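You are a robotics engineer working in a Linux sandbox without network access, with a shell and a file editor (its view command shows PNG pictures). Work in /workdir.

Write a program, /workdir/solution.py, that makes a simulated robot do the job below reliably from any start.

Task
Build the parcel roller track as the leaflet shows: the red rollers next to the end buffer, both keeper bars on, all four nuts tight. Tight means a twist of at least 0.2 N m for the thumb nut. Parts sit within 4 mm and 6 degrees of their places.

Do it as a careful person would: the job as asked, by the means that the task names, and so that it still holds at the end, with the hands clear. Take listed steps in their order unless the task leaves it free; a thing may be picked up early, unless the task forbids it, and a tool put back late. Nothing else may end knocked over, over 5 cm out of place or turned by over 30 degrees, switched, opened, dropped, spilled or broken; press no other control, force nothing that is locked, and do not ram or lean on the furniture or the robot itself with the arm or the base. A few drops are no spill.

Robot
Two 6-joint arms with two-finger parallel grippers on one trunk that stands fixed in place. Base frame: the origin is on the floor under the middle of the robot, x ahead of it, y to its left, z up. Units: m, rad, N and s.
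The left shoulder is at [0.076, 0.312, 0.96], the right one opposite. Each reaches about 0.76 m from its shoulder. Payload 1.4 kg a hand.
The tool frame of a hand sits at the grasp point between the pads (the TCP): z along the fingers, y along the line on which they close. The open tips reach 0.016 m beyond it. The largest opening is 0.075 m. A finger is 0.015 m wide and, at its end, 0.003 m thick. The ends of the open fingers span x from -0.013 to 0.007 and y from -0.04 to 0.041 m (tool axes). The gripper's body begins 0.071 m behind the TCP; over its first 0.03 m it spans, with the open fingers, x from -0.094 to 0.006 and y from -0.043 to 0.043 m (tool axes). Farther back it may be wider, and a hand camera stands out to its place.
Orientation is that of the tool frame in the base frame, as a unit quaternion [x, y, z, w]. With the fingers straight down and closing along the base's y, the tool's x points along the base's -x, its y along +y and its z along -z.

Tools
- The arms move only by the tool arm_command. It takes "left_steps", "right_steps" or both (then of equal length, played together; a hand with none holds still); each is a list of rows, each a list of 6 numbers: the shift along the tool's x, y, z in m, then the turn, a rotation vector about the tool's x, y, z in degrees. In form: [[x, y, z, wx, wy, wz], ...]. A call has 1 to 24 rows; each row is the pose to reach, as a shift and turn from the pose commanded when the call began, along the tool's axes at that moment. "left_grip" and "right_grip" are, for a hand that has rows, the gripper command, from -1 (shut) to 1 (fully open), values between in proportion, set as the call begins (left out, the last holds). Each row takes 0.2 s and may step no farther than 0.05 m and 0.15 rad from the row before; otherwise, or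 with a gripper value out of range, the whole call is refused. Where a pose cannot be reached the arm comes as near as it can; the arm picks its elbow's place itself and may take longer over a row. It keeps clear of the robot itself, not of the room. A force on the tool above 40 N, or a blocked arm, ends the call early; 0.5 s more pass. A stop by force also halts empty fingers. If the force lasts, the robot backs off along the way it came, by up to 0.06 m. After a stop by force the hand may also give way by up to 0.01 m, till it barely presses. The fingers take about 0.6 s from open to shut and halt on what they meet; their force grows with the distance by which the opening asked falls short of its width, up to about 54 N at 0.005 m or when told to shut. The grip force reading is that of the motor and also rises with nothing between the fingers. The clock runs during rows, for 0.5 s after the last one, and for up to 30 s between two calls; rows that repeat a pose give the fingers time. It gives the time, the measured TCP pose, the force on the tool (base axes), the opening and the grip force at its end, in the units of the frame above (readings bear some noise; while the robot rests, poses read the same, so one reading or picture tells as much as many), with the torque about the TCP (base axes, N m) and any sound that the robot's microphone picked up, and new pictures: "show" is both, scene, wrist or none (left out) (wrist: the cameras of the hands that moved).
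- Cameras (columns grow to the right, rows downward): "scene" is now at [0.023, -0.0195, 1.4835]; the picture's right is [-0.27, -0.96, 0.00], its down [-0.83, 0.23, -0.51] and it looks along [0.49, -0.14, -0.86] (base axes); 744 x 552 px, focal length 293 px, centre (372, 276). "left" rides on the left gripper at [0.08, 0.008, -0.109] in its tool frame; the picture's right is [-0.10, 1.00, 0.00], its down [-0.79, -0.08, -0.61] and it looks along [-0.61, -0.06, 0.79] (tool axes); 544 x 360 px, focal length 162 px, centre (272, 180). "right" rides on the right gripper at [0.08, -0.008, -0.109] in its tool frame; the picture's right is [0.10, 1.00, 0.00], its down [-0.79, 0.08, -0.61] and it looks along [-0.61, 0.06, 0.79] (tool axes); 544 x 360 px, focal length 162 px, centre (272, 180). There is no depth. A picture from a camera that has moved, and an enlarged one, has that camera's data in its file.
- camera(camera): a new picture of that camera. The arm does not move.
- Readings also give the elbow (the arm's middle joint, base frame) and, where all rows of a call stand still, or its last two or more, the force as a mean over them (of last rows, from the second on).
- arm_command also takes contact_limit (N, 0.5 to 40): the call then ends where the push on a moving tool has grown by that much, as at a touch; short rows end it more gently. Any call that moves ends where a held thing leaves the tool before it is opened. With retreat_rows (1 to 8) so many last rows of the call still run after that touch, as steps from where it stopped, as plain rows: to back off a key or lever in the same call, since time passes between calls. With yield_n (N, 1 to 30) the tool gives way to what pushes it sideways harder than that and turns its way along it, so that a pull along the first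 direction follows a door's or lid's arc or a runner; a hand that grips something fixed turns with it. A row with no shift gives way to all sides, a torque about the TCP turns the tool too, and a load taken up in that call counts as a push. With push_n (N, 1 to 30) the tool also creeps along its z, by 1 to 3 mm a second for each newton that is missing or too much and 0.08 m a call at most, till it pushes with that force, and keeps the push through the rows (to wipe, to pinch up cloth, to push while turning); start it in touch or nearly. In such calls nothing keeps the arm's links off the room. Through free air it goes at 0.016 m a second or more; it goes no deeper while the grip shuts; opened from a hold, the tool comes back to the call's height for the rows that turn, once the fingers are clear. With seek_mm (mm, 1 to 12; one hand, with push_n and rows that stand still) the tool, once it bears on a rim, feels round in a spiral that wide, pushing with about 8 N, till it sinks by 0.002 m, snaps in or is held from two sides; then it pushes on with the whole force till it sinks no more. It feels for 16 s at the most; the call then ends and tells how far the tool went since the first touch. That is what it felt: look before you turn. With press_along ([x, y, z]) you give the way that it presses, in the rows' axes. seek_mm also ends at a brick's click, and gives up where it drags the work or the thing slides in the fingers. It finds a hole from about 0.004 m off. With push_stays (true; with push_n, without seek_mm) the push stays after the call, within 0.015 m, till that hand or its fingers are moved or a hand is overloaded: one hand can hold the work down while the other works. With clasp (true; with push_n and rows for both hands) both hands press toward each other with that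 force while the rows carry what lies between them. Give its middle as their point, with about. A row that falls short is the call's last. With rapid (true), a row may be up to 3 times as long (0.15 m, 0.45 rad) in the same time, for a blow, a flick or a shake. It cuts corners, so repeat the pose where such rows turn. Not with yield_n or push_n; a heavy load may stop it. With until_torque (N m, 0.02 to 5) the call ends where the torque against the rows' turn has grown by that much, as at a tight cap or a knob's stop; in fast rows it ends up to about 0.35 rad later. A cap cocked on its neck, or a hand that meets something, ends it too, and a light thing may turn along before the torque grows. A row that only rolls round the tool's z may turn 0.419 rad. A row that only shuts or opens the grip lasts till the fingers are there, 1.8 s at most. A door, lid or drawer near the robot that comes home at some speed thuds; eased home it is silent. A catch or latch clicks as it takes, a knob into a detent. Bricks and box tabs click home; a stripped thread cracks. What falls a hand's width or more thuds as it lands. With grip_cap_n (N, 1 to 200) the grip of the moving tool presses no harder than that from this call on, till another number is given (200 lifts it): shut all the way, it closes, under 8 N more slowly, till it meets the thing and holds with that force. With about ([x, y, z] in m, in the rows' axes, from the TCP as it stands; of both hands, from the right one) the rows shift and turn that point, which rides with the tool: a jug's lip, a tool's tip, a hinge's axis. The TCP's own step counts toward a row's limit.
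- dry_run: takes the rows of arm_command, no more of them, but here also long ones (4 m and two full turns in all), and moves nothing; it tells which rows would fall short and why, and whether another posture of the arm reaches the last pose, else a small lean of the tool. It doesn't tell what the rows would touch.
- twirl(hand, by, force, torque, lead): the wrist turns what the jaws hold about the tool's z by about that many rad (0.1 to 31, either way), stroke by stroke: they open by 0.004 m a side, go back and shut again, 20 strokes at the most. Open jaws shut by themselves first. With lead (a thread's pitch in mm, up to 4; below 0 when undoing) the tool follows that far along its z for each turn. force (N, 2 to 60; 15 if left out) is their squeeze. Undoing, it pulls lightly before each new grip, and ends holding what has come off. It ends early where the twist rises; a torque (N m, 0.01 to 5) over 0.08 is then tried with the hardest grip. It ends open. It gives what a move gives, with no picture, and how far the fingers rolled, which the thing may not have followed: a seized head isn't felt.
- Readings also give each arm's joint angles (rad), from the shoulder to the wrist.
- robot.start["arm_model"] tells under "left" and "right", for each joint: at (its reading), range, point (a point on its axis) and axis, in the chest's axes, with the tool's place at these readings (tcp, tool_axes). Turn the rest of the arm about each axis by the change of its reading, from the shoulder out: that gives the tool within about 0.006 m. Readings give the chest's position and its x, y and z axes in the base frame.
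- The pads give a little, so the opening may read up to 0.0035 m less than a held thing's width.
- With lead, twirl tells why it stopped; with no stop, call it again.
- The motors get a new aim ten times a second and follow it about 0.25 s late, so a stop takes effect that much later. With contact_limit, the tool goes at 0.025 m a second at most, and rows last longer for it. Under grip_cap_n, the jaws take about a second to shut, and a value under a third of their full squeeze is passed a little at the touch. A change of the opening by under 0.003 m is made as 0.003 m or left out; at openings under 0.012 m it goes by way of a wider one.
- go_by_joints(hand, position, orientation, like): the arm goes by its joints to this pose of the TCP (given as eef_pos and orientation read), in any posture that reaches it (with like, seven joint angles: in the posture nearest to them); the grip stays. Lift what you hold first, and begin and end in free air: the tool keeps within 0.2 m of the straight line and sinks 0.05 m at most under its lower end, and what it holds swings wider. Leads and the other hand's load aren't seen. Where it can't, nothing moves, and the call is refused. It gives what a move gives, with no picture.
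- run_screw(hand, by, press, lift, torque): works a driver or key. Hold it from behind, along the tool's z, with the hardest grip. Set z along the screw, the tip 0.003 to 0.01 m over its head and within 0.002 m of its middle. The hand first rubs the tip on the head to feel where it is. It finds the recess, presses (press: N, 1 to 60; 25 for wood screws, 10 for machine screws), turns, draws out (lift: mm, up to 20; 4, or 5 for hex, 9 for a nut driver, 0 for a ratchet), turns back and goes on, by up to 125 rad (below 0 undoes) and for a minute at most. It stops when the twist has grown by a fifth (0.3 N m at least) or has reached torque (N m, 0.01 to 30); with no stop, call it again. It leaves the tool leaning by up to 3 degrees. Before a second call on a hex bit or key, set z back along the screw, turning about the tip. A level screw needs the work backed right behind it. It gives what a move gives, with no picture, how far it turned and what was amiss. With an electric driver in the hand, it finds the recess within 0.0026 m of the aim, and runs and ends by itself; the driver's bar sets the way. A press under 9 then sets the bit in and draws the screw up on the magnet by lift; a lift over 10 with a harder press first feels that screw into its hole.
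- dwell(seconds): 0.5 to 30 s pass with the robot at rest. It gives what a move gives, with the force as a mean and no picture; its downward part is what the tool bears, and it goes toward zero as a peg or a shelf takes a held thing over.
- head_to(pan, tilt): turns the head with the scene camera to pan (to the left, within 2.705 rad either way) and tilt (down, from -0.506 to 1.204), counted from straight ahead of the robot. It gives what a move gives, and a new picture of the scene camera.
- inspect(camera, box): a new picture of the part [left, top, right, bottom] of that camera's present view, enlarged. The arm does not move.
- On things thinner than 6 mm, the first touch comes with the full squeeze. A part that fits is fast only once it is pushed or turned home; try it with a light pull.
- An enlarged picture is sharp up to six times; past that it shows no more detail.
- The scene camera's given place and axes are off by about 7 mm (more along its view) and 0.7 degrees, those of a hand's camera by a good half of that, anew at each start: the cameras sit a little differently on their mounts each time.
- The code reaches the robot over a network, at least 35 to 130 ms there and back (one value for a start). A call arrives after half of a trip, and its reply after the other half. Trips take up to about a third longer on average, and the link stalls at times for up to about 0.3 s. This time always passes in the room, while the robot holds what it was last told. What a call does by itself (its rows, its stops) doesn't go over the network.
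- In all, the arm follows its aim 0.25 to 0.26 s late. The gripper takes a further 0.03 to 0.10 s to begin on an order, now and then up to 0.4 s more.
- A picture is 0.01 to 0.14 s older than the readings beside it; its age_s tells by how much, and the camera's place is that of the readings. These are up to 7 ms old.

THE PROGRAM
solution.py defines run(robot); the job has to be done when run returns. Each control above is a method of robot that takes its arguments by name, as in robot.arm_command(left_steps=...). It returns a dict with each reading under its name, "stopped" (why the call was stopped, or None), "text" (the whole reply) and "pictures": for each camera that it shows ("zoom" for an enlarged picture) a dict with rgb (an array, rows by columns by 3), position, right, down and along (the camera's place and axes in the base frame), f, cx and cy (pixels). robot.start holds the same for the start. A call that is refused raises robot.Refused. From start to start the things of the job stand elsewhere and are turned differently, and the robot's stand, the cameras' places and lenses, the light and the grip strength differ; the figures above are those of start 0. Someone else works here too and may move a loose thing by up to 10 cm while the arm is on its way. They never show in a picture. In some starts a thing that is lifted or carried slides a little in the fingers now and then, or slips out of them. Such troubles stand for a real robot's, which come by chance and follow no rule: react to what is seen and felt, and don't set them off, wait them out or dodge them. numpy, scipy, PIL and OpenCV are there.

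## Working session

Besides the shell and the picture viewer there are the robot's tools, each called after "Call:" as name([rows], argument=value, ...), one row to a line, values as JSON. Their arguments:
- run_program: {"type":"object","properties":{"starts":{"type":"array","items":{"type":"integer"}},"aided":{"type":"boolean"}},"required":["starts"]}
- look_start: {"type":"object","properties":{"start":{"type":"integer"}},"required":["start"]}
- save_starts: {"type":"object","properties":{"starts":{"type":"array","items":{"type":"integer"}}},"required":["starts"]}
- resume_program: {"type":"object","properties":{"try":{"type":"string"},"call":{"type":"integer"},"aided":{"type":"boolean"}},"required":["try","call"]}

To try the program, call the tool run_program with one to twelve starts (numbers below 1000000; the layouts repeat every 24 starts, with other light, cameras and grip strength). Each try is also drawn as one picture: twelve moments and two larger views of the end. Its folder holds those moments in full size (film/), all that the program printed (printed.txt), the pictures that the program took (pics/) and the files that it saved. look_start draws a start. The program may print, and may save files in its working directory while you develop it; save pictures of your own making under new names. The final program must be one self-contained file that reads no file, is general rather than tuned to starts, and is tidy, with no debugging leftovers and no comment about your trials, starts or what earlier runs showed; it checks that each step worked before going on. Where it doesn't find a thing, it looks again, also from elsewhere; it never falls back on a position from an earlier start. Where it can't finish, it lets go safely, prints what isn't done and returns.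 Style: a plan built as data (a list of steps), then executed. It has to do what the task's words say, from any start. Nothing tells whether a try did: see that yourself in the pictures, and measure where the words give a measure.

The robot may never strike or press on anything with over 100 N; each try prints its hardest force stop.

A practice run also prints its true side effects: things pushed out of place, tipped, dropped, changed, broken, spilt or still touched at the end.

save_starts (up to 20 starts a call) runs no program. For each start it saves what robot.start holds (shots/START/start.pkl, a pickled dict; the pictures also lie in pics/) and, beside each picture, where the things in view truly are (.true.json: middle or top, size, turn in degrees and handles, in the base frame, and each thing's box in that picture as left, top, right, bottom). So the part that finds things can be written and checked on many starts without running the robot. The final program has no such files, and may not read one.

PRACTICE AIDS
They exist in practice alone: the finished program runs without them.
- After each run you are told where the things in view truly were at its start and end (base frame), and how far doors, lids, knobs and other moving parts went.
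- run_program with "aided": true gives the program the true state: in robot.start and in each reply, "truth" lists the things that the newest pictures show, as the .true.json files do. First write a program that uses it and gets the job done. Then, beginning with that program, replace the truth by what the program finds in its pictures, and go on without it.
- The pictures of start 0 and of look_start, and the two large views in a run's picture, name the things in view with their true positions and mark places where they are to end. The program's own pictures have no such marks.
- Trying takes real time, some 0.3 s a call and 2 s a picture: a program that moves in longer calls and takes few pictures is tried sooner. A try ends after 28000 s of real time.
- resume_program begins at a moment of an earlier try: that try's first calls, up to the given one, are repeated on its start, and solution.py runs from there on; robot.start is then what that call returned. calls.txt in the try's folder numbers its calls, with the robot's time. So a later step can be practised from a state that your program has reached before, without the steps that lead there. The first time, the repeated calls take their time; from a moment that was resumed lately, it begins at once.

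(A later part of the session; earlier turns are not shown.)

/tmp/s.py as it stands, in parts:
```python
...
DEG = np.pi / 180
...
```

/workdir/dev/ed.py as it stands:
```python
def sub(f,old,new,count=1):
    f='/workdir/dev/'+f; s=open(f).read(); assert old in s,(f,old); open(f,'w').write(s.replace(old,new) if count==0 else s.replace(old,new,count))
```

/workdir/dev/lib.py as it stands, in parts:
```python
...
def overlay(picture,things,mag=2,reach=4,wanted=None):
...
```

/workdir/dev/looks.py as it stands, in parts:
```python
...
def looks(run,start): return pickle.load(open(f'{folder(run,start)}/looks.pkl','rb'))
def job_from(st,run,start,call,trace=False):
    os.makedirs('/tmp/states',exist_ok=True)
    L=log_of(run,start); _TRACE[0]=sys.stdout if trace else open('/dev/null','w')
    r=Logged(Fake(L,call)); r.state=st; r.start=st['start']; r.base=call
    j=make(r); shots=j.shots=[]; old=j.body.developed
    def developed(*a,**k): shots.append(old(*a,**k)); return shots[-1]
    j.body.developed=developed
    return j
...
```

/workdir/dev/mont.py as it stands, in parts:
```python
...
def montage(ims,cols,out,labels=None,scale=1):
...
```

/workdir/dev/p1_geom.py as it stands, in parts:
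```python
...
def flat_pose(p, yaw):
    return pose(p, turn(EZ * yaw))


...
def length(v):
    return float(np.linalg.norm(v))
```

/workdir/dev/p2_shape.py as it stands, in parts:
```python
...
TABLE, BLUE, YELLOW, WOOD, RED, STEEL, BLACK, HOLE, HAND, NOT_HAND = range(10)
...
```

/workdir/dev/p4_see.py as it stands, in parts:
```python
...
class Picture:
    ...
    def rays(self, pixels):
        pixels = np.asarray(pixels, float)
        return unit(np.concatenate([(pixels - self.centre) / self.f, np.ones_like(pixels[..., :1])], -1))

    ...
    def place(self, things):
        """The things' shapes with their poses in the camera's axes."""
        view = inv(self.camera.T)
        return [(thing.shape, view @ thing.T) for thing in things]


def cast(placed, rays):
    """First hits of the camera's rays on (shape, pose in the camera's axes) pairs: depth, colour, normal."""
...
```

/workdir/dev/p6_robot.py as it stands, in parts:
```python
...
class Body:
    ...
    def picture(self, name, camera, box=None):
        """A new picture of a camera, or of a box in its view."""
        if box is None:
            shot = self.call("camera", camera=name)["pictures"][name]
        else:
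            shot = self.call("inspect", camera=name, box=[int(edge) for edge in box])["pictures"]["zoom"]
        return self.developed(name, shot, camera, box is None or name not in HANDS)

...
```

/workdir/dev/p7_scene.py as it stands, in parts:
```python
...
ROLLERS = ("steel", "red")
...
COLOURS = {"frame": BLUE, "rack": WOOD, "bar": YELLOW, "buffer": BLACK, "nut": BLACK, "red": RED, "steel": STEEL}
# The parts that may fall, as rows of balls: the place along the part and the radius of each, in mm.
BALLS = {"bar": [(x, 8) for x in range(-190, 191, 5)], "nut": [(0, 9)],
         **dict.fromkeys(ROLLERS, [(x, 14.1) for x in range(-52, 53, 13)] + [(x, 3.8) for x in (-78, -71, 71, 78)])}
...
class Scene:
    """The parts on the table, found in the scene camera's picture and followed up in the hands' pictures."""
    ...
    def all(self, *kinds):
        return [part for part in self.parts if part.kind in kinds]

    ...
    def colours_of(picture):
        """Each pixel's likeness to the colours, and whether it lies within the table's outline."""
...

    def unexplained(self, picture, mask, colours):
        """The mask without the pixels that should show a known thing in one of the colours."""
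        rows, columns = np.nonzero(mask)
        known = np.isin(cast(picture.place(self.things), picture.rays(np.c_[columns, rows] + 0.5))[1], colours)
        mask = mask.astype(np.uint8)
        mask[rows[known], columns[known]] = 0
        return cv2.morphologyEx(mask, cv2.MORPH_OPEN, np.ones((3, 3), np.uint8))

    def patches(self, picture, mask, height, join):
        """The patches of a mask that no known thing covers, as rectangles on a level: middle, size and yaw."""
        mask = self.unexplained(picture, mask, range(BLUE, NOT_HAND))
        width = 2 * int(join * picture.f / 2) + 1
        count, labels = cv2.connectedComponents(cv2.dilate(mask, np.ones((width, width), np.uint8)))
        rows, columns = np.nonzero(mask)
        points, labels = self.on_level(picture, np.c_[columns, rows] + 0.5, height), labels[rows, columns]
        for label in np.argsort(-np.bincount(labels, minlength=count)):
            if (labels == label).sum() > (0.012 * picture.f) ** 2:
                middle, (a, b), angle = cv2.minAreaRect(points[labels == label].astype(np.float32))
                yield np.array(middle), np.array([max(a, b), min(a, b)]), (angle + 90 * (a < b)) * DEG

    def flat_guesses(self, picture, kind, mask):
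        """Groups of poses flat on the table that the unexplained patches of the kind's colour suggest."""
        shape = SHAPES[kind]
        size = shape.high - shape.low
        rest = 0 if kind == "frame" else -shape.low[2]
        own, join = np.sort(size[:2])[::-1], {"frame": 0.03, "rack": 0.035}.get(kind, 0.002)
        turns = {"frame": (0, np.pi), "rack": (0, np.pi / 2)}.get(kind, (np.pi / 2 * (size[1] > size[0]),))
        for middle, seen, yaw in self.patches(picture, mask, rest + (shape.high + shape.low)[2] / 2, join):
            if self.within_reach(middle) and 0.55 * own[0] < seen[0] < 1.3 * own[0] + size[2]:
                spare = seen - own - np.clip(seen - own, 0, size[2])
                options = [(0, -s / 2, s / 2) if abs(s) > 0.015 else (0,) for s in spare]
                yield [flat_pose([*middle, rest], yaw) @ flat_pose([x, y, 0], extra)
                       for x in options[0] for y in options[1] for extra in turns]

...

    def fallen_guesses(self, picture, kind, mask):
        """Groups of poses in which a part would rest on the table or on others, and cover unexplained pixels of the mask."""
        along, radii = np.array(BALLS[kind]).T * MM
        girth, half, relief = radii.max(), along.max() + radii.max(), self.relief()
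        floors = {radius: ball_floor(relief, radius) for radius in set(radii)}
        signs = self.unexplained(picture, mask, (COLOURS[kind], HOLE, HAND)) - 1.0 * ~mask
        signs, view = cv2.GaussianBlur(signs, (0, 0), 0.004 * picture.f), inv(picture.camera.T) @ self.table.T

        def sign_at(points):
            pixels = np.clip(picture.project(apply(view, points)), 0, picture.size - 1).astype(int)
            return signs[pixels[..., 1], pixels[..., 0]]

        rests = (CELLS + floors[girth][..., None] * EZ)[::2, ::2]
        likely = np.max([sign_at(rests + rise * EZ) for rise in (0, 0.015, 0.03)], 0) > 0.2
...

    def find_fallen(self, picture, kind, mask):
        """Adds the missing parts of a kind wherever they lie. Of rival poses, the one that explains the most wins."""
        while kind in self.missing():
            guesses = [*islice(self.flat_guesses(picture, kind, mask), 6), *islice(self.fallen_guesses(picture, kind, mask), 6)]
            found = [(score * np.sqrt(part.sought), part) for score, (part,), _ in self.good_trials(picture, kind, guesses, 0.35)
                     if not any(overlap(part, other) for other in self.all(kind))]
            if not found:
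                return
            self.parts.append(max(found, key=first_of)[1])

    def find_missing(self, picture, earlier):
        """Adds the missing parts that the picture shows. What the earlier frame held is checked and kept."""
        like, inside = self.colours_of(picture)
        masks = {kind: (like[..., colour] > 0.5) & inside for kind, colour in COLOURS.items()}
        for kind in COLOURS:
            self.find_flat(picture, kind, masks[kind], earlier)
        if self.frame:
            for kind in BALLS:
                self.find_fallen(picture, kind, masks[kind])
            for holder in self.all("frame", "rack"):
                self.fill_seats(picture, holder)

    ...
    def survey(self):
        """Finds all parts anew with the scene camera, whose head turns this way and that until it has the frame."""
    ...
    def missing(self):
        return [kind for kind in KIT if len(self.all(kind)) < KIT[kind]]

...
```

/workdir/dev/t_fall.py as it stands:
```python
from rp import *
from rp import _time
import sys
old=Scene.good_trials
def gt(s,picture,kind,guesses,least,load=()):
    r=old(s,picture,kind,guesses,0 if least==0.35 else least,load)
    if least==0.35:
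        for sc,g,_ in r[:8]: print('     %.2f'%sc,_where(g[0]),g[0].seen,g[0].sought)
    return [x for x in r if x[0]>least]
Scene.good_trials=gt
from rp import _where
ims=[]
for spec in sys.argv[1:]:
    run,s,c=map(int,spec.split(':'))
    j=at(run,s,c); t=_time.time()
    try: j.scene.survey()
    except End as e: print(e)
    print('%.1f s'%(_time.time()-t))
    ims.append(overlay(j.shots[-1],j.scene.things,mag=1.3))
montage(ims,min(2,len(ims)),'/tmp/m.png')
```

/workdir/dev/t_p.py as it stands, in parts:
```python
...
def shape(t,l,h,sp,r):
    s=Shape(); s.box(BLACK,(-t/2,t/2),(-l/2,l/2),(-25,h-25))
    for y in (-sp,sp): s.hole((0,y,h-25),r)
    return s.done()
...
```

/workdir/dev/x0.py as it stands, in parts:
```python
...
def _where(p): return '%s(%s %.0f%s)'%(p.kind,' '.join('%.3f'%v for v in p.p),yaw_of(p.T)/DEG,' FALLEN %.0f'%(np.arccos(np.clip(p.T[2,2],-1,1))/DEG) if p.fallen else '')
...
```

```bash
cd /workdir/dev; cat ed.py; cat rp.py; cat reg.py; cat sim.py; cat dry.py
```

```text
def sub(f,old,new,count=1):
    f='/workdir/dev/'+f; s=open(f).read(); assert old in s,(f,old); open(f,'w').write(s.replace(old,new) if count==0 else s.replace(old,new,count))
"""Offline replays: at(run,start,call) gives the job (in the present code) as it stood after that call of a logged try."""
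from lib import *
import os,re,glob,io,contextlib
from PIL import Image
_x0=open('/workdir/dev/x0.py').read()
exec(compile(_x0,'x0','exec'))
class End(BaseException): pass
def folder(run,start): return f'/workdir/runs/{run:03d}_start{start}'
_logs={}
def log_of(run,start):
    if (run,start) not in _logs:
        d=folder(run,start); L=pickle.load(open(d+'/log.pkl','rb'))
        files=sorted((f for f in glob.glob(d+'/pics/*.png') if not f.split('/')[-1].startswith('000')),key=lambda f:int(f.split('/')[-1].split('_')[0])); k=0
        for c in L['log']:
            for name,shot in c['reply']['pictures'].items(): assert name in files[k],(name,files[k]); shot['file']=files[k]; k+=1
        marks=[(int(l.split()[0]),l.split('MARK ')[1].strip()) for l in open(d+'/trace.txt') if ' MARK ' in l]
        L['marks'],L['base']=marks,marks[0][0]
        _logs[run,start]=L
    return _logs[run,start]
def reply_of(L,call):
    r=dict(L['log'][call-1-L['base']]['reply']); r['pictures']={k:dict(v,rgb=np.array(Image.open(v['file']).convert('RGB'))) for k,v in r['pictures'].items()}; return r
class Fake:
    class Refused(Exception): pass
    def __init__(s,L,call,end=10**9,loose=False): s.L,s.i,s.end,s.start,s.loose=L,call,end,L['start'],loose
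    def __getattr__(s,name):
        def f(**k):
            L=s.L
            if s.i>=s.end or s.i-L['base']>=len(L['log']): raise End(f'call {s.i}')
            if L['log'][s.i-L['base']]['name']!=name: raise End(f'call {s.i+1}: {name} asked, log has {L["log"][s.i-L["base"]]["name"]}')
            s.i+=1; return reply_of(L,s.i)
        return f
def state_at(run,start,call):
    cache=f'/tmp/states/{run}_{start}_{call}.pkl'; d=folder(run,start)
    if os.path.exists(f'{d}/state_{call}.pkl'): return pickle.load(open(f'{d}/state_{call}.pkl','rb'))
    if not os.path.exists(cache):
        os.makedirs('/tmp/states',exist_ok=True); L=log_of(run,start)
        c0,name=[m for m in L['marks'] if m[0]<=call and m[1]!='free hands'][-1]
        G={}; exec(compile(open(d+'/solution.py').read(),'solution','exec'),G); G['RESUME']=None; G['mark']=lambda *a:None; G['_TRACE'][0]=open('/dev/null','w')
        r=G['Logged'](Fake(L,c0,call)); r.state=pickle.load(open(f'{d}/state_{c0}.pkl','rb')); r.start=r.state['start']; r.base=c0
        j=G['make'](r); G['PLAN']=G['PLAN'][[e[0] for e in G['PLAN']].index(name):]
        try:
            with contextlib.redirect_stdout(io.StringIO()): G['work'](j)
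        except End as e:
            if r._r.i!=call: print('replay ended at',e)
        pickle.dump(G['state_of'](j),open(cache,'wb'))
    return pickle.load(open(cache,'rb'))
def at(run,start,call,trace=True):
    import sys
    st=state_at(run,start,call); L=log_of(run,start); _TRACE[0]=sys.stdout if trace else open('/dev/null','w')
    r=Logged(Fake(L,call)); r.state=st; r.start=st['start']; r.base=call
    j=make(r); shots=j.shots=[]; old=j.body.developed
    def developed(*a): shots.append(old(*a)); return shots[-1]
    j.body.developed=developed
    return j
def show(j,pictures=None,mag=1.3,path='/tmp/m.png',cols=2):
    ims=[overlay(p,j.scene.things,mag=mag*544/p.size[0],wanted=[t for t in j.scene.things if t.kind!='hand']) for p in pictures or j.shots]
    montage(ims,min(cols,len(ims)),path)
def next_look(j):
    """Does the look that the log has next."""
    f=j.body.robot._r; L=f.L; calls=L['log'][f.i-L['base']:][:4]; hands=[]
    for c in calls:
        if c['name']=='camera' and c['args']['camera'] not in [h.side for h in hands]: hands.append(j.hands[HANDS.index(c['args']['camera'])])
        else: break
    zoom=None
    if len(calls)>len(hands) and calls[len(hands)]['name']=='inspect' and hands[0].calibrated: zoom=min(j.scene.parts,key=lambda p:length(p.p-hands[0].p))
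    j.scene.look(hands,zoom); return hands
if __name__=='__main__':
    import sys
    pics=[];ims=[]
    for spec in sys.argv[1:]:
        run,start,call=map(int,spec.split(':')); j=at(run,start,call); next_look(j)
        ims+=[overlay(p,j.scene.things,mag=float(os.environ.get('MAG',1.3))*544/p.size[0],wanted=[t for t in j.scene.things if t.kind!='hand']) for p in j.shots]
    montage(ims,min(2,len(ims)),'/tmp/m.png')
"""reg.py RUN:START[:kind] ...: repeats the logged looks with the present code; tells where the result differs."""
from looks import *
def main(spec):
    run,s,*kind=spec.split(':'); run,s=int(run),int(s); sh=[]; n=0; t=0
    for o in looks(run,s):
        if o['kind']!='look': continue
        j=job_from(o['before'],run,s,o['call']); hands=[j.hands[i] for i in o['hands']]
        if kind and not any(p.kind==kind[0] and p.grips for p in j.scene.parts): continue
        before=[p.local for p in j.scene.parts]; t0=_time.time()
        j.scene.look(hands,None if o['zoom'] is None else j.scene.parts[o['zoom']]); t+=_time.time()-t0; n+=1
        old=job_from(o['after'],run,s,o['end']); txt=''
        for i in o['hands']:
            g=gap(inv(old.scene.frame.T)@old.hands[i].T,inv(j.scene.frame.T)@j.hands[i].T)
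            if length(g[:3])>0.002 and length(j.hands[i].p-j.scene.frame.p)<0.26: txt+=' hand ['+fmt(g)+']'
        for p,q,b in zip(j.scene.parts,old.scene.parts,before):
            if p.grips or p.kind=='frame' and p.sought>30 or p.local is not b and min(length(p.p-h.p) for h in hands)<0.06:
                sh.append((p.kind+'*'*bool(p.grips),q.share,p.share))
                if p.share<0.55 or p.grips and (length(gap(q.local,p.local)[:3])>0.0015 or kind): txt+=' %s %d/%d (was %d/%d) [%s]'%(p.kind+'*'*bool(p.grips),p.seen,p.sought,q.seen,q.sought,fmt(gap(b,p.local)))
        if txt: print(s,o['call'],txt)
    print(spec,'%.2f s a look'%(t/max(n,1)),' '.join('%s %.2f>%.2f'%(k,*np.mean([x[1:] for x in sh if x[0]==k],0)) for k in sorted({x[0] for x in sh})))
from rp import _time
for spec in sys.argv[1:]: main(spec)
"""Kinematic dry run of the whole plan on known and on random layouts: reach and collisions along all rows."""
from lib import *
import sys,time,io,contextlib
W=pickle.load(open('worlds.pkl','rb')); START=loads(7,0)['start']
def layout(n):
    if n<12: return [(k,T) for k,T in W[n][1]]
    r=np.random.default_rng(n); U=r.uniform
    fx=U(0.52,0.55) if r.random()<0.85 else U(0.55,0.59); f=np.array([fx,U(-0.2,0.02)]); out=[('frame',flat_pose([*f,0.74],-np.pi/2))]
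    def place(kind,x,y,yaw,z):
        for _ in range(500):
            T=flat_pose([*(f+[U(*x)*MM,U(*y)*MM]),0.74+z],U(*yaw)*DEG); P=apply(T,SHAPES[kind].points)
            if all(SHAPES[k].distance(apply(inv(O),P)*(1,1,0)+(0,0,0.005*(k in('frame','rack')))).min()>0.015 for k,O in out): break
        out.append((kind,T)); return T
    racks=[place('rack',(-45,105),(325,390),(-123,-60),0),place('rack',(-45,105),(-390,-325),(-123,-60),0)]
    place('bar',(-145,-115),(-10,60),(86,94),0.008); place('bar',(-195,-165),(-10,80),(85,95),0.008)
    place('buffer',(110,180),(-265,-10),(-45,45),0.025)
    for y in ((220,280),(290,365),(-280,-220),(-365,-290)): place('nut',(-200,-85),y,(0,0),0.009)
    for T,kinds in zip(racks,('ssrs','srss')):
        for seat,k in zip(RACK_SEATS,kinds): out.append(({'s':'steel','r':'red'}[k],T@seat))
    return out
class Fake:
    class Refused(Exception): pass
    def __init__(s): s.start=START; s.r=dict(START,stopped=None,text=''); s.notes={}; s.calls=0; s.time=0
    def flag(s,k,v): s.notes[s.step,k]=min(v,s.notes.get((s.step,k),1))
    def arm_command(s,**a):
        j=s.job; s.calls+=1; r=s.r=dict(s.r)
        hands=[h for h in j.hands if h.side+'_steps' in a]; base={h:h.aim for h in hands}; n=len(a[hands[0].side+'_steps']); s.time+=0.2*n+0.5
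        prev=dict(base); o0={h:h.opening for h in hands}
        for h in hands:
            if h.side+'_grip' in a:
                o=(a[h.side+'_grip']+1)/2*0.075
                if o==0:
                    p=min((p for p in j.scene.parts if p.kind not in('frame','rack')),key=lambda p:p.shape.distance(apply(inv(p.T),[apply(h.T,(0,0,0.008))]))[0])
                    o={'bar':0.0158,'nut':0.026,'buffer':0.0205}.get(p.kind,0.028)
                r[h.side+'_opening']=o
        for i in range(n):
            for h in hands:
                row=np.array(a[h.side+'_steps'][i]); T=base[h]@pose(row[:3],turn(row[3:]*DEG)); g=gap(prev[h],T); prev[h]=T
                if length(g[:3])>0.05 or length(g[3:])>0.15 and length((T[:3,:3].T@g[3:])[:2])>1e-3: s.flag('row too long',-1)
                room=h.chain.solve(T)[1]
                if room<0.002: s.flag(h.side+' reach',room)
                held=j.held(h); o=r[h.side+'_opening']; o=o+(o0[h]-o)*max(0,1-(i+1)/3)
                if n>1:
                    skin=apply(T,hand_skin(o)); load=apply(T@inv(held.grips[h]),held.shape.edges(np.array([0.3,0.3,1]))[0][::2]) if held else None
                    for p in j.scene.parts:
                        if p.grips or length(p.p-T[:3,3])>0.45: continue
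                        for what,P in (('hand',skin),('load',load)):
                            if P is None: continue
                            P=apply(inv(p.T),P); P=P[np.all((P>p.shape.low-0.002)&(P<p.shape.high+0.002),1)]
                            d=p.shape.distance(P).min(initial=1)
                            if d<(0.0003 if what=='hand' else 0.002 if length(g[:2])>0.006 and abs(g[2])<0.5*length(g[:2]) else -1): s.flag(f'{h.side} {what if what=="hand" else held.kind} hits {p.kind}',d)
                    if skin[:,2].min()<0.7405: s.flag('table',skin[:,2].min()-0.74)
                r[h.side+'_eef_pos']=T[:3,3]; r[h.side+'_orientation']=Rotation.from_matrix(T[:3,:3]).as_quat()
        return r
class Dry(Job):
    def see(s,hands,*parts,zoom_on=None):
        for h in hands: h.calibrated=True
        for p in s.scene.parts:
            if p.grips: p.follow()
    def find_parts(s): s.park(s.hands)
    def screw_down(s,hand,nut,seat,lean,begin,end):
        nut.local=seat; s.settle({hand:nut_grasp(nut.p,begin,lean)},doubt(1,1))
        s.body.move({hand:[nut_grasp(nut.p,y,lean) for y in np.linspace(begin,end,13)]}); s.log.append('%s%d/%.0f'%(hand.side[0],lean,(begin-end)/DEG))
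    def take(s,part,grasps,opening,*a,**k):
        if part.kind in('bar','buffer'): s.log.append(part.kind+' '+','.join('%.0f:%.0f'%tuple(Rotation.from_matrix((part.T@G)[:3,:3]@DOWN).as_euler('ZXY')[1:]/DEG) for G in grasps.values()))
        elif part.kind=='nut': s.log.append('n')
        elif part.kind in ROLLERS: s.rollers+=1
        return super().take(part,grasps,opening,*a,**k)
    def pull_frame(s):
        s.log.append('pull %.0f'%(1e3*s.pull_needed())); super().pull_frame()
def world(n,cls=Dry):
    r=Fake(); j=r.job=cls(r); sc=j.scene; j.log=[]; j.rollers=0; r.step=''
    f=layout(n)[0][1]; sc.space=np.minimum(SPOTS[...,0]-(f[0,3]-0.235),0.6-abs(SPOTS[...,1]-f[1,3]))
    for k,T in layout(n):
        if k not in ROLLERS: sc.parts.append(Thing(k,flat_pose([*T[:2,3],0.74+{'bar':0.008,'nut':0.009,'buffer':0.025}.get(k,0)],yaw_of(T)),sc.table))
    for k,T in layout(n):
        if k in ROLLERS:
            rack=min(sc.all('rack'),key=lambda q:length(q.p-T[:3,3])); seat=min(RACK_SEATS,key=lambda q:length((rack.T@q-T)[:3,3])); sc.add(rack,k,seat,seat)
    return r,j
def go(n):
    r,j=world(n); t=time.time(); fail=''
    for name,step,*a in PLAN:
        r.step=name
        try: getattr(j,step.__name__)(*a)
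        except Trouble as e: fail=f'FAIL {name}: {e}'; break
    print(n,'%.3f %.3f'%tuple(layout(n)[0][1][:2,3]),'rollers',j.rollers,' '.join(j.log),'| %.0fs'%(time.time()-t),fail)
    for (st,k),v in r.notes.items():
        if not (st.startswith('draw') and k.split()[-1] in('frame','steel','red') or 'keeper' in st and 'hand hits frame' in k and v>-0.0006): print('      ',st,':',k,'%.1f'%(v*1e3))
if __name__=='__main__':
    for n in eval(sys.argv[1]): go(n)
import os,pickle
G={}; exec(open('/workdir/solution.py').read(),G)
class R:
    start=pickle.load(open('/workdir/runs/007_start0/log.pkl','rb'))['start']
    class Refused(Exception): pass
    def __getattr__(s,n): raise SystemExit('first call '+n)
os.chdir('/tmp'); G['run'](R())
```

```bash
cd /workdir/dev; export OMP_NUM_THREADS=1 OPENBLAS_NUM_THREADS=1
cat > e_tmp.py <<'EOF'
from ed import sub
sub('p7_scene.py','''    def unexplained(self, picture, mask, colours):
        """The mask without the pixels that should show a known thing in one of the colours."""
        rows, columns = np.nonzero(mask)
        known = np.isin(cast(picture.place(self.things), picture.rays(np.c_[columns, rows] + 0.5))[1], colours)
''','''    def unexplained(self, picture, mask, like=None):
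        """The mask without the pixels that should show a known thing; given their likenesses, in just its colour."""
        rows, columns = np.nonzero(mask)
        colour = cast(picture.place(self.things), picture.rays(np.c_[columns, rows] + 0.5))[1]
        known = colour != TABLE
        if like is not None:
            known &= (colour >= HOLE) | (like[rows, columns, colour] > 0.25)
''')
sub('p7_scene.py','mask = self.unexplained(picture, mask, range(BLUE, NOT_HAND))','mask = self.unexplained(picture, mask)')
sub('p7_scene.py','def fallen_guesses(self, picture, kind, mask):','def fallen_guesses(self, picture, kind, mask, like):')
sub('p7_scene.py','self.unexplained(picture, mask, (COLOURS[kind], HOLE, HAND)) - 1.0 * ~mask','self.unexplained(picture, mask, like) - 1.0 * ~mask')
sub('p7_scene.py','def find_fallen(self, picture, kind, mask):','def find_fallen(self, picture, kind, mask, like):')
sub('p7_scene.py','*islice(self.fallen_guesses(picture, kind, mask), 6)]','*islice(self.fallen_guesses(picture, kind, mask, like), 6)]')
sub('p7_scene.py','''            for kind in BALLS:
                self.find_fallen(picture, kind, masks[kind])''','''            masks["nut"] |= masks["bar"]        # the boss is yellow
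            for kind in BALLS:
                self.find_fallen(picture, kind, masks[kind], like)''')
EOF
python3 e_tmp.py; python3 t_fall.py 24:33:648 24:27:234 27:51:231 27:56:335
```

```text
     0.77 nut(0.444 0.111 0.749 180 FALLEN 179) 26 28
     0.19 nut(0.441 0.110 0.749 4) 16 38
     0.18 nut(0.497 -0.105 0.800 180 FALLEN 179) 8 22
     0.13 nut(0.432 0.110 0.754 -180 FALLEN 89) 6 21
     0.08 nut(0.518 -0.774 0.749 146) 2 2
     0.08 nut(0.480 -0.357 0.749 1) 2 10
     0.07 nut(0.451 -0.335 0.798 -0 FALLEN 91) 4 21
 649    0.0 survey missing [] frame(0.438 -0.218 0.740 -90) rack(0.578 0.168 0.740 116) rack(0.554 -0.546 0.740 98) buffer(0.677 -0.311 0.765 177) nut(0.444 0.111 0.749 180 FALLEN 179) | load ste red ste ste ste ste red ste bar bar nut nut nut
6.5 s
     0.70 nut(0.400 -0.387 0.751 174 FALLEN 91) 26 30
     0.49 nut(0.396 -0.383 0.757 121 FALLEN 90) 29 40
     0.22 nut(0.400 -0.386 0.749 90) 19 43
     0.11 nut(0.500 0.048 0.797 45 FALLEN 90) 6 19
 235    0.0 survey missing [] frame(0.474 -0.103 0.740 -89) rack(0.553 0.222 0.740 94) rack(0.547 -0.474 0.740 98) bar(0.355 -0.101 0.748 88) buffer(0.685 -0.256 0.765 138) nut(0.340 -0.446 0.749 121) nut(0.408 0.247 0.749 31) nut(0.351 0.157 0.749 6) nut(0.400 -0.387 0.751 174 FALLEN 91) | load ste red ste ste ste ste red ste bar
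4.7 s
     0.99 bar(0.555 -0.094 0.821 90 FALLEN 4) 249 249
     0.97 bar(0.582 -0.103 0.785 84 FALLEN 10) 227 233
     0.97 bar(0.611 -0.127 0.748 91) 216 222
     0.95 bar(0.611 -0.083 0.748 91) 215 224
     0.93 bar(0.611 -0.098 0.748 91) 207 221
     0.89 bar(0.610 -0.068 0.749 91) 199 217
     0.88 bar(0.580 -0.080 0.788 99 FALLEN 11) 207 229
 232    0.0 survey missing [] frame(0.476 -0.114 0.740 -90) rack(0.551 0.213 0.740 94) rack(0.539 -0.484 0.740 97) buffer(0.678 -0.267 0.765 138) nut(0.377 -0.360 0.749 166) nut(0.332 -0.455 0.749 122) nut(0.406 0.239 0.749 38) nut(0.348 0.148 0.749 5) bar(0.555 -0.094 0.821 90 FALLEN 4) | load ste red ste ste ste ste red ste bar
5.6 s
     0.83 nut(0.380 -0.456 0.749 129) 40 40
     0.83 nut(0.380 -0.456 0.749 0) 42 42
     0.83 nut(0.380 -0.456 0.749 0) 42 42
     0.29 nut(0.516 -0.169 0.801 180 FALLEN 177) 11 21
     0.19 nut(0.781 -0.185 0.754 135 FALLEN 90) 7 20
 336    0.0 survey missing [] frame(0.459 -0.150 0.740 -89) rack(0.523 0.179 0.740 99) rack(0.543 -0.489 0.740 86) buffer(0.655 -0.314 0.765 -165) nut(0.399 0.115 0.749 5) nut(0.372 -0.509 0.749 123) nut(0.380 -0.456 0.749 0) | load ste red ste ste ste red ste ste bar bar nut
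5.8 s
```

```bash
cd /workdir/dev; export OMP_NUM_THREADS=1 OPENBLAS_NUM_THREADS=1; cat t_survey.py; cat looks.py; ls ../runs | tr '\n' ' '; cat lib.py | head -40
```

```text
from lib import *
import time,sys
ims=[]
for s in map(int,sys.argv[1:]):
    L=loads(7,s); b=Body(type('R',(),{'start':L['start']}))
    for h in b.hands: h.note(L['log'][1]['reply'])
    shot=L['log'][2]['reply']['pictures']['zoom']; sc=Scene(b)
    sc.eye=Thing('camera',told_pose(shot)); pic=Picture(shot,sc.eye,table_colour(shot['rgb']))
    t=time.time(); sc.find_all(pic); t=time.time()-t
    truth=L['log'][1]['reply']['truth']; truth=truth['things'] if isinstance(truth,dict) else truth
    names={'steel':'steel roller','red':'brake roller','bar':'keeper bar','buffer':'end buffer','nut':'thumb nut'}
    err=[min(length(np.array(x['centre'][:2])-p.p[:2]) for x in truth if x['name']==names[p.kind]) for p in sc.parts if p.kind in names and any(x['name']==names[p.kind] for x in truth)]
    print(s,'%.1fs'%t,{k:len(sc.all(k)) for k in KIT if len(sc.all(k))!=KIT[k]},'z %.4f'%sc.table.p[2],'frame',sc.frame.p[:2],'%.1f'%(yaw_of(sc.frame.T)/DEG),'err %.1f..%.1f'%(min(err)*1e3,max(err)*1e3),' '.join('%s %.2f/%.2f'%(p.kind[:3],p.score,p.share) for p in sc.parts if hasattr(p,'score')))
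    ims.append(overlay(pic,sc.things,mag=1))
montage(ims[:4],2,'/tmp/m.png')
"""looks.py RUN START: replays the whole try and stores the state before and after every look and survey."""
from rp import *
import sys
def build(run,start):
    d=folder(run,start); L=log_of(run,start); out=[]
    G={}; exec(compile(open(d+'/solution.py').read(),'solution','exec'),G); G['mark']=lambda *a:None; G['_TRACE'][0]=open('/dev/null','w')
    r=G['Logged'](Fake(L,L['base'])); r.state=pickle.load(open(f"{d}/state_{L['base']}.pkl",'rb')); r.start=r.state['start']; r.base=L['base']
    j=G['make'](r); G['PLAN']=G['PLAN'][[e[0] for e in G['PLAN']].index(L['marks'][0][1]):]
    for name in ('look','survey'):
        def new(s,*a,old=getattr(G['Scene'],name),name=name,**k):
            st=pickle.dumps(G['state_of'](j)); call=r._r.i
            z=(a[1] if len(a)>1 else k.get('zoom_on')) if name=='look' else None; zi=None if z is None else s.parts.index(z)
            res=old(s,*a,**k)
            out.append(dict(kind=name,call=call,end=r._r.i,before=pickle.loads(st),after=pickle.loads(pickle.dumps(G['state_of'](j))),hands=[j.hands.index(h) for h in a[0]] if a else [],zoom=zi))
            return res
        setattr(G['Scene'],name,new)
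    try:
        with contextlib.redirect_stdout(io.StringIO()): G['work'](j)
    except End as e: print(e)
    os.makedirs('/tmp/states',exist_ok=True)
    for o in out: pickle.dump(o['before'],open(f"/tmp/states/{run}_{start}_{o['call']}.pkl",'wb'))
    pickle.dump(out,open(f'{d}/looks.pkl','wb')); print(run,start,len(out))
def looks(run,start): return pickle.load(open(f'{folder(run,start)}/looks.pkl','rb'))
def job_from(st,run,start,call,trace=False):
    os.makedirs('/tmp/states',exist_ok=True)
    L=log_of(run,start); _TRACE[0]=sys.stdout if trace else open('/dev/null','w')
    r=Logged(Fake(L,call)); r.state=st; r.start=st['start']; r.base=call
    j=make(r); shots=j.shots=[]; old=j.body.developed
    def developed(*a,**k): shots.append(old(*a,**k)); return shots[-1]
    j.body.developed=developed
    return j
from rp import _TRACE
if __name__=='__main__':
    for s in sys.argv[2:]: build(int(sys.argv[1]),int(s))
002_start0 003_start2 004_start2 005_start2 006_start2 007_start0 007_start1 007_start10 007_start11 007_start2 007_start3 007_start4 007_start5 007_start6 007_start7 007_start8 007_start9 008_start2 009_start0 009_start2 010_start0 011_start0 012_start0 013_start0 014_start0 015_start0 016_start0 017_start0 018_start0 019_start0 020_start0 020_start1 020_start2 020_start3 020_start4 020_start5 020_start6 020_start7 021_start0 022_start0 023_start1 023_start11 023_start3 023_start5 024_start24 024_start25 024_start26 024_start27 024_start28 024_start29 024_start30 024_start31 024_start32 024_start33 024_start34 024_start35 025_start28 026_start28 027_start48 027_start49 027_start50 027_start51 027_start52 027_start53 027_start54 027_start55 027_start56 027_start57 027_start58 027_start59 import glob as _g, os as _o
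for _f in sorted(_g.glob(_o.path.dirname(_o.path.abspath(__file__))+'/p[0-9a]_*.py')):
    exec(compile(open(_f).read(),_f,'exec'))
np.set_printoptions(precision=4,suppress=True,linewidth=170)
import pickle
def load(n,name='log.pkl'):
    return pickle.load(open(_g.glob(f'/workdir/runs/{n:03d}_*/{name}')[0],'rb'))
def overlay(picture,things,mag=2,reach=4,wanted=None):
    placed=picture.place(things)
    owner,local,X,across,be,af,sg=visible_edges(picture,placed,[i for i,t in enumerate(things) if (t in wanted if wanted else t.kind not in('hand','finger'))],1)
    im=cv2.resize(np.clip((picture.rgb/255)**0.8*255,0,255).astype(np.uint8),None,fx=mag,fy=mag,interpolation=cv2.INTER_CUBIC)
    if len(owner):
        px=picture.project(X); found,ok=find_edges(picture,px,across,be,af,sg,1,reach)
        for p,f,o in zip(px,found,ok):
            c=(255,0,0) if not o else (0,255,0) if length(p-f)<1 else (255,255,0)
            cv2.circle(im,tuple(((p*mag-0.5)*16).astype(int)),12,c,-1,cv2.LINE_AA,4)
            if o and length(p-f)>=1: cv2.line(im,tuple((p*mag).astype(int)),tuple((f*mag).astype(int)),(255,0,255))
    return im
from mont import montage
def loads(n,s): return pickle.load(open(f'/workdir/runs/{n:03d}_start{s}/log.pkl','rb'))
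```

```bash
cd /workdir/dev; export OMP_NUM_THREADS=1 OPENBLAS_NUM_THREADS=1
sed -i 's/self.good_trials(picture, kind, guesses, 0.35)/self.good_trials(picture, kind, guesses, 0.4)/' p7_scene.py
cat > t_survey.py <<'EOF'
"""t_survey.py RUN:START ...: repeats the logged surveys with the present code."""
from looks import *
from rp import _time,_where
for spec in sys.argv[1:]:
    run,s=map(int,spec.split(':'))
    for o in looks(run,s):
        if o['kind']!='survey': continue
        j=job_from(o['before'],run,s,o['call']); t=_time.time(); note=''
        try: j.scene.survey()
        except (End,Trouble) as e: note=repr(e)
        old=job_from(o['after'],run,s,o['end'])
        diff=[]
        for p in j.scene.parts:
            d=min([length(p.p-q.p) for q in old.scene.all(p.kind)],default=9)
            if d>0.004: diff.append('+'+_where(p))
        for q in old.scene.parts:
            d=min([length(p.p-q.p) for p in j.scene.all(q.kind)],default=9)
            if d>0.004: diff.append('-'+_where(q))
        print(spec,o['call'],'%.1fs'%(_time.time()-t),'missing',j.scene.missing(),'(was',old.scene.missing(),')',note,' '.join(diff),flush=True)
EOF
ls ../runs/*/looks.pkl; timeout 560 python3 t_survey.py $(for s in $(seq 48 59); do echo 27:$s; done)
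```

```text
../runs/023_start1/looks.pkl
../runs/023_start11/looks.pkl
../runs/023_start3/looks.pkl
../runs/023_start5/looks.pkl
../runs/024_start28/looks.pkl
../runs/024_start33/looks.pkl
../runs/027_start48/looks.pkl
../runs/027_start49/looks.pkl
../runs/027_start50/looks.pkl
../runs/027_start51/looks.pkl
../runs/027_start52/looks.pkl
../runs/027_start53/looks.pkl
../runs/027_start54/looks.pkl
../runs/027_start55/looks.pkl
../runs/027_start56/looks.pkl
../runs/027_start57/looks.pkl
../runs/027_start58/looks.pkl
../runs/027_start59/looks.pkl
27:48 1 2.1s missing [] (was [] )  
27:48 799 2.8s missing [] (was [] )  
27:49 1 2.2s missing [] (was [] )  
27:49 745 2.7s missing [] (was [] )  
27:50 1 2.2s missing [] (was [] )  
27:50 337 2.6s missing [] (was [] )  
27:50 694 2.8s missing [] (was [] )  
27:51 1 2.2s missing [] (was [] )  
27:51 231 5.9s missing [] (was [] )  +bar(0.555 -0.094 0.821 90 FALLEN 4) -bar(0.611 -0.127 0.748 91)
27:51 232 2.9s missing [] (was [] )  
27:51 233 3.1s missing [] (was [] )  +bar(0.611 -0.127 0.748 91) -bar(0.611 -0.083 0.748 91)
27:51 234 3.0s missing [] (was [] )  
27:52 1 2.2s missing [] (was [] )  
27:52 740 3.0s missing [] (was [] )  
27:53 1 2.4s missing [] (was [] )  
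27:53 772 3.1s missing [] (was [] )  
27:54 1 0.1s missing ['frame', 'rack', 'steel', 'red', 'bar', 'nut', 'buffer'] (was ['frame', 'rack', 'steel', 'red', 'bar', 'nut', 'buffer'] ) End('call 3: inspect asked, log has camera') 
27:54 3 1.8s missing [] (was ['frame', 'rack', 'steel', 'red', 'bar', 'nut', 'buffer'] )  +frame(0.549 -0.068 0.740 -90) +rack(0.589 -0.418 0.740 92) +steel(0.592 -0.486 0.764 92) +steel(0.590 -0.441 0.764 92) +red(0.588 -0.396 0.764 92) +steel(0.586 -0.351 0.764 92) +rack(0.592 0.303 0.740 71) +steel(0.570 0.239 0.764 71) +red(0.585 0.282 0.764 71) +steel(0.600 0.324 0.764 71) +steel(0.615 0.367 0.764 71) +bar(0.426 -0.064 0.748 92) +bar(0.370 -0.068 0.748 85) +buffer(0.718 -0.152 0.765 174) +nut(0.353 -0.305 0.749 131) +nut(0.384 0.271 0.749 144) +nut(0.438 -0.321 0.749 90) +nut(0.456 0.203 0.749 30)
27:54 4 1.7s missing [] (was [] )  
27:54 5 2.1s missing [] (was [] )  
27:54 684 2.5s missing [] (was [] )  
27:55 1 2.0s missing [] (was [] )  
27:55 30 2.4s missing [] (was [] )  
27:55 739 2.9s missing [] (was [] )  
27:56 1 2.3s missing ['buffer'] (was ['buffer'] )  
27:56 335 6.1s missing [] (was [] )  
27:56 649 2.8s missing [] (was [] )  
27:57 1 2.1s missing [] (was [] )  
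27:57 588 2.9s missing [] (was [] )  
27:57 589 2.8s missing [] (was [] )  
27:57 590 2.7s missing [] (was [] )  
27:57 591 2.9s missing [] (was [] )  
27:58 1 2.0s missing [] (was [] )  
27:58 83 2.5s missing [] (was [] )  
27:58 265 7.1s missing [] (was [] )  
27:58 681 2.7s missing [] (was [] )  
27:59 1 2.1s missing [] (was [] )  
27:59 173 4.7s missing [] (was [] )  
27:59 686 3.0s missing [] (was [] )  
```

```bash
cd /workdir/dev; export OMP_NUM_THREADS=1 OPENBLAS_NUM_THREADS=1
cat > t_x.py <<'EOF'
from looks import *
from rp import _time,_where
o=looks(27,56)[0]
old=Scene.good_trials
def gt(s,picture,kind,guesses,least,load=()):
    r=old(s,picture,kind,guesses,0,load)
    if kind=='buffer':
        for sc,g,_ in r[:8]: print('     %.2f'%sc,_where(g[0]),g[0].seen,g[0].sought)
    return [x for x in r if x[0]>least]
Scene.good_trials=gt
j=job_from(o['before'],27,56,o['call']); j.scene.survey()
pic=j.shots[-1]
like,inside=j.scene.colours_of(pic)
mask=(like[...,BLACK]>0.5)&inside
for m,s,y in j.scene.patches(pic,mask,0.025,0.002): print(m,s,y/DEG)
im=overlay(pic,j.scene.things,mag=1.3)
m=cv2.resize(np.dstack([mask*255,inside*100,mask*255]).astype(np.uint8),im.shape[1::-1])
montage([im,m],2,'/tmp/m.png')
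EOF
python3 t_x.py
```

```text
     0.23 buffer(0.664 -0.312 0.765 179) 24 72
[ 0.9673 -0.5914] [0.2166 0.158 ] 62.41844940185547
[ 0.6661 -0.3175] [0.1101 0.0614] 86.9798583984375
[ 0.4533 -0.6776] [0.2489 0.024 ] 145.1722869873047
[0.9595 0.3102] [0.1007 0.0876] 108.1619815826416
[1.03   0.3341] [0.0747 0.0664] 90.18729543685913
[ 0.7798 -0.1624] [0.0901 0.0372] 81.71554565429688
[ 0.7948 -0.0576] [0.0564 0.0244] 135.68957138061523
[ 0.3244 -0.7121] [0.0418 0.0089] 140.00351333618164
[0.8863 0.0114] [0.032  0.0216] 0.15708908438682556
[ 0.8844 -0.105 ] [0.0343 0.0139] 144.26438903808594
[1.0429 0.0797] [0.0294 0.012 ] 65.82645416259766
```

View /tmp/m.png

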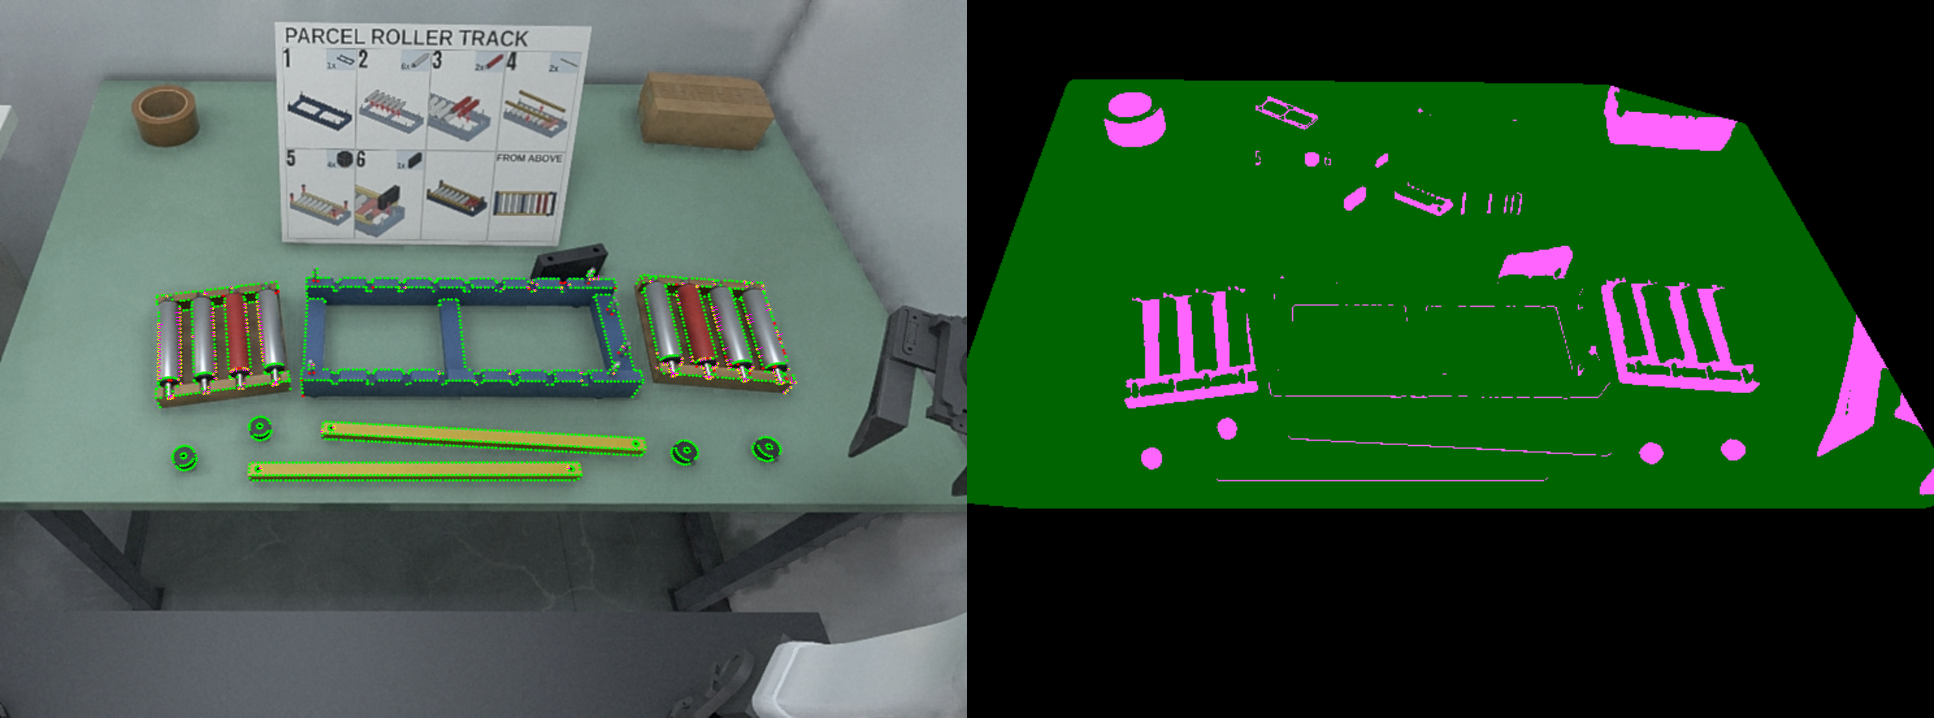

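```bash
cd /workdir/dev; export OMP_NUM_THREADS=1 OPENBLAS_NUM_THREADS=1
cat > e_tmp.py <<'EOF'
from ed import sub
sub('p7_scene.py','''        turns = {"frame": (0, np.pi), "rack": (0, np.pi / 2)}.get(kind, (np.pi / 2 * (size[1] > size[0]),))
''','')
sub('p7_scene.py','''                yield [flat_pose([*middle, rest], yaw) @ flat_pose([x, y, 0], extra)
                       for x in options[0] for y in options[1] for extra in turns]''','''                yield [flat_pose([*middle, rest], yaw) @ flat_pose([x, y, 0], extra * DEG)
                       for x, y, extra in product(*options, YAWS[kind])]''')
sub('p7_scene.py','''# The parts that may fall, as rows''','''YAWS = {"frame": (0, 180), "rack": (0, 90), "bar": (0,), "buffer": (90, 75, 105, 60, 120), "nut": (0,),
        **dict.fromkeys(ROLLERS, (90,))}        # that a part may have against the length of its patch in a picture
# The parts that may fall, as rows''')
EOF
python3 e_tmp.py; python3 t_x.py | head -3;  timeout 500 python3 t_survey.py 27:56 23:1 23:3 23:5 23:11 24:28 24:33
```

```text
     0.79 buffer(0.654 -0.314 0.765 -166) 64 67
[ 0.9673 -0.5916] [0.2167 0.1581] 62.424739837646484
[ 0.4533 -0.6776] [0.249 0.024] 145.16255950927734
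27:56 1 2.2s missing [] (was ['buffer'] )  +buffer(0.655 -0.314 0.765 -166)
27:56 335 5.4s missing [] (was [] )  
27:56 649 2.5s missing [] (was [] )  
23:1 1 2.6s missing [] (was [] )  
23:1 236 4.0s missing [] (was [] )  
23:1 708 2.6s missing ['buffer'] (was [] )  -buffer(0.675 -0.229 0.765 -172)
23:1 714 2.8s missing [] (was [] )  +buffer(0.676 -0.235 0.765 8) -buffer(0.676 -0.231 0.765 -172)
23:1 720 2.8s missing [] (was [] )  +buffer(0.676 -0.235 0.765 8) -buffer(0.675 -0.229 0.765 -172)
23:1 726 2.9s missing [] (was [] )  +buffer(0.676 -0.235 0.765 8) -buffer(0.676 -0.230 0.765 -172)
23:3 0 2.2s missing [] (was [] )  +nut(0.366 0.154 0.749 6) -nut(0.374 -0.701 0.749 154)
23:3 410 5.0s missing [] (was [] )  
23:3 522 2.9s missing [] (was [] )  
23:3 631 2.8s missing ['buffer'] (was [] )  -buffer(0.983 0.353 0.765 -157)
23:3 632 2.9s missing ['buffer'] (was [] )  -buffer(0.982 0.353 0.765 -157)
23:3 633 2.8s missing ['buffer'] (was [] )  -buffer(0.983 0.353 0.765 -158)
23:3 634 2.8s missing ['buffer'] (was [] )  -buffer(0.983 0.353 0.765 -158)
23:5 1 2.6s missing [] (was [] )  
23:5 207 2.8s missing [] (was [] )  
23:5 228 4.2s missing [] (was [] )  
23:5 517 6.1s missing [] (was [] )  
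23:5 734 4.5s missing ['rack'] (was ['rack'] )  
23:5 741 2.8s missing [] (was [] )  
23:5 760 3.4s missing ['buffer'] (was ['buffer'] )  
23:5 761 3.2s missing ['buffer'] (was ['buffer'] )  
23:11 1 2.6s missing [] (was [] )  
23:11 188 2.8s missing [] (was [] )  
23:11 189 2.9s missing [] (was [] )  
23:11 190 2.9s missing [] (was [] )  
23:11 191 2.8s missing [] (was [] )  
24:28 1 2.3s missing [] (was [] )  
24:28 289 2.7s missing [] (was [] )  +nut(0.339 -0.337 0.756 166 FALLEN 4) -nut(0.342 -0.340 0.749 130)
24:28 328 2.7s missing [] (was [] )  
24:28 755 2.7s missing [] (was [] )  
24:33 1 2.3s missing [] (was [] )  
24:33 193 6.5s missing [] (was [] )  
24:33 213 2.9s missing [] (was [] )  +nut(0.358 -0.476 0.754 123 FALLEN 4) -nut(0.360 -0.479 0.749 129)
24:33 529 6.4s missing [] (was ['nut'] )  +nut(0.444 0.111 0.749 180 FALLEN 178)
24:33 648 6.0s missing [] (was ['nut'] )  +nut(0.444 0.111 0.749 180 FALLEN 179)
24:33 649 7.6s missing [] (was ['nut'] )  +nut(0.443 0.111 0.751 180 FALLEN 179)
24:33 650 7.5s missing [] (was [] )  +nut(0.445 0.111 0.749 180 FALLEN 178) -nut(0.831 -0.272 0.749 160)
24:33 651 7.8s missing [] (was ['nut'] )  +nut(0.445 0.111 0.749 180 FALLEN 178)
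```

```bash
cd /workdir/dev; export OMP_NUM_THREADS=1 OPENBLAS_NUM_THREADS=1
cat > t_x.py <<'EOF'
from looks import *
from rp import _time,_where
old=Scene.good_trials
def gt(s,picture,kind,guesses,least,load=()):
    r=old(s,picture,kind,guesses,0,load)
    if kind in('buffer','rack'):
        for sc,g,_ in r[:8]: print('     %.2f'%sc,_where(g[0]),g[0].seen,g[0].sought)
    return [x for x in r if x[0]>least]
Scene.good_trials=gt
ims=[]
for run,s,c in ((23,1,708),(23,3,631),(23,5,734),(23,5,760)):
    o=[o for o in looks(run,s) if o['call']==c and o['kind']=='survey'][0]
    print(run,s,c)
    j=job_from(o['before'],run,s,o['call']); j.scene.survey()
    pic=j.shots[-1]
    ims.append(overlay(pic,j.scene.things,mag=1.3)[80:520])
montage(ims,2,'/tmp/m.png')
EOF
python3 t_x.py
```

```text
23 1 708
     0.96 rack(0.521 -0.419 0.740 -106) 178 180
     0.96 rack(0.521 -0.419 0.740 -106) 178 180
     0.93 rack(0.556 0.305 0.740 62) 171 178
     0.93 rack(0.556 0.305 0.740 62) 170 177
     0.37 buffer(0.675 -0.229 0.765 -172) 35 84
23 3 631
     0.99 rack(0.569 0.218 0.740 94) 179 179
     0.99 rack(0.569 0.218 0.740 94) 179 179
     0.92 rack(0.556 -0.478 0.740 97) 194 205
     0.92 rack(0.556 -0.478 0.740 97) 193 205
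     0.13 buffer(0.372 -0.650 0.765 -144) 15 65
23 5 734
     0.97 rack(0.535 0.260 0.740 114) 202 203
     0.97 rack(0.535 0.260 0.740 114) 202 203
     0.30 rack(0.514 -0.452 0.740 -93) 93 187
     0.29 rack(0.514 -0.452 0.740 -93) 89 187
     0.90 rack(0.535 0.260 0.740 114) 201 202
     0.30 rack(0.514 -0.452 0.740 -93) 93 187
     0.29 rack(0.514 -0.452 0.740 -93) 89 187
     0.92 buffer(0.648 -0.220 0.765 179) 86 86
     0.91 buffer(0.648 -0.220 0.765 -2) 87 88
     0.14 buffer(0.434 -0.402 0.765 179) 27 105
     0.08 buffer(0.477 -0.409 0.765 -158) 16 95
23 5 760
     0.97 rack(0.535 0.260 0.740 114) 202 203
     0.97 rack(0.535 0.260 0.740 114) 202 203
     0.94 rack(0.514 -0.453 0.740 87) 188 196
     0.94 rack(0.514 -0.453 0.740 -93) 186 195
     0.05 buffer(0.379 -0.668 0.765 -145) 6 46
```

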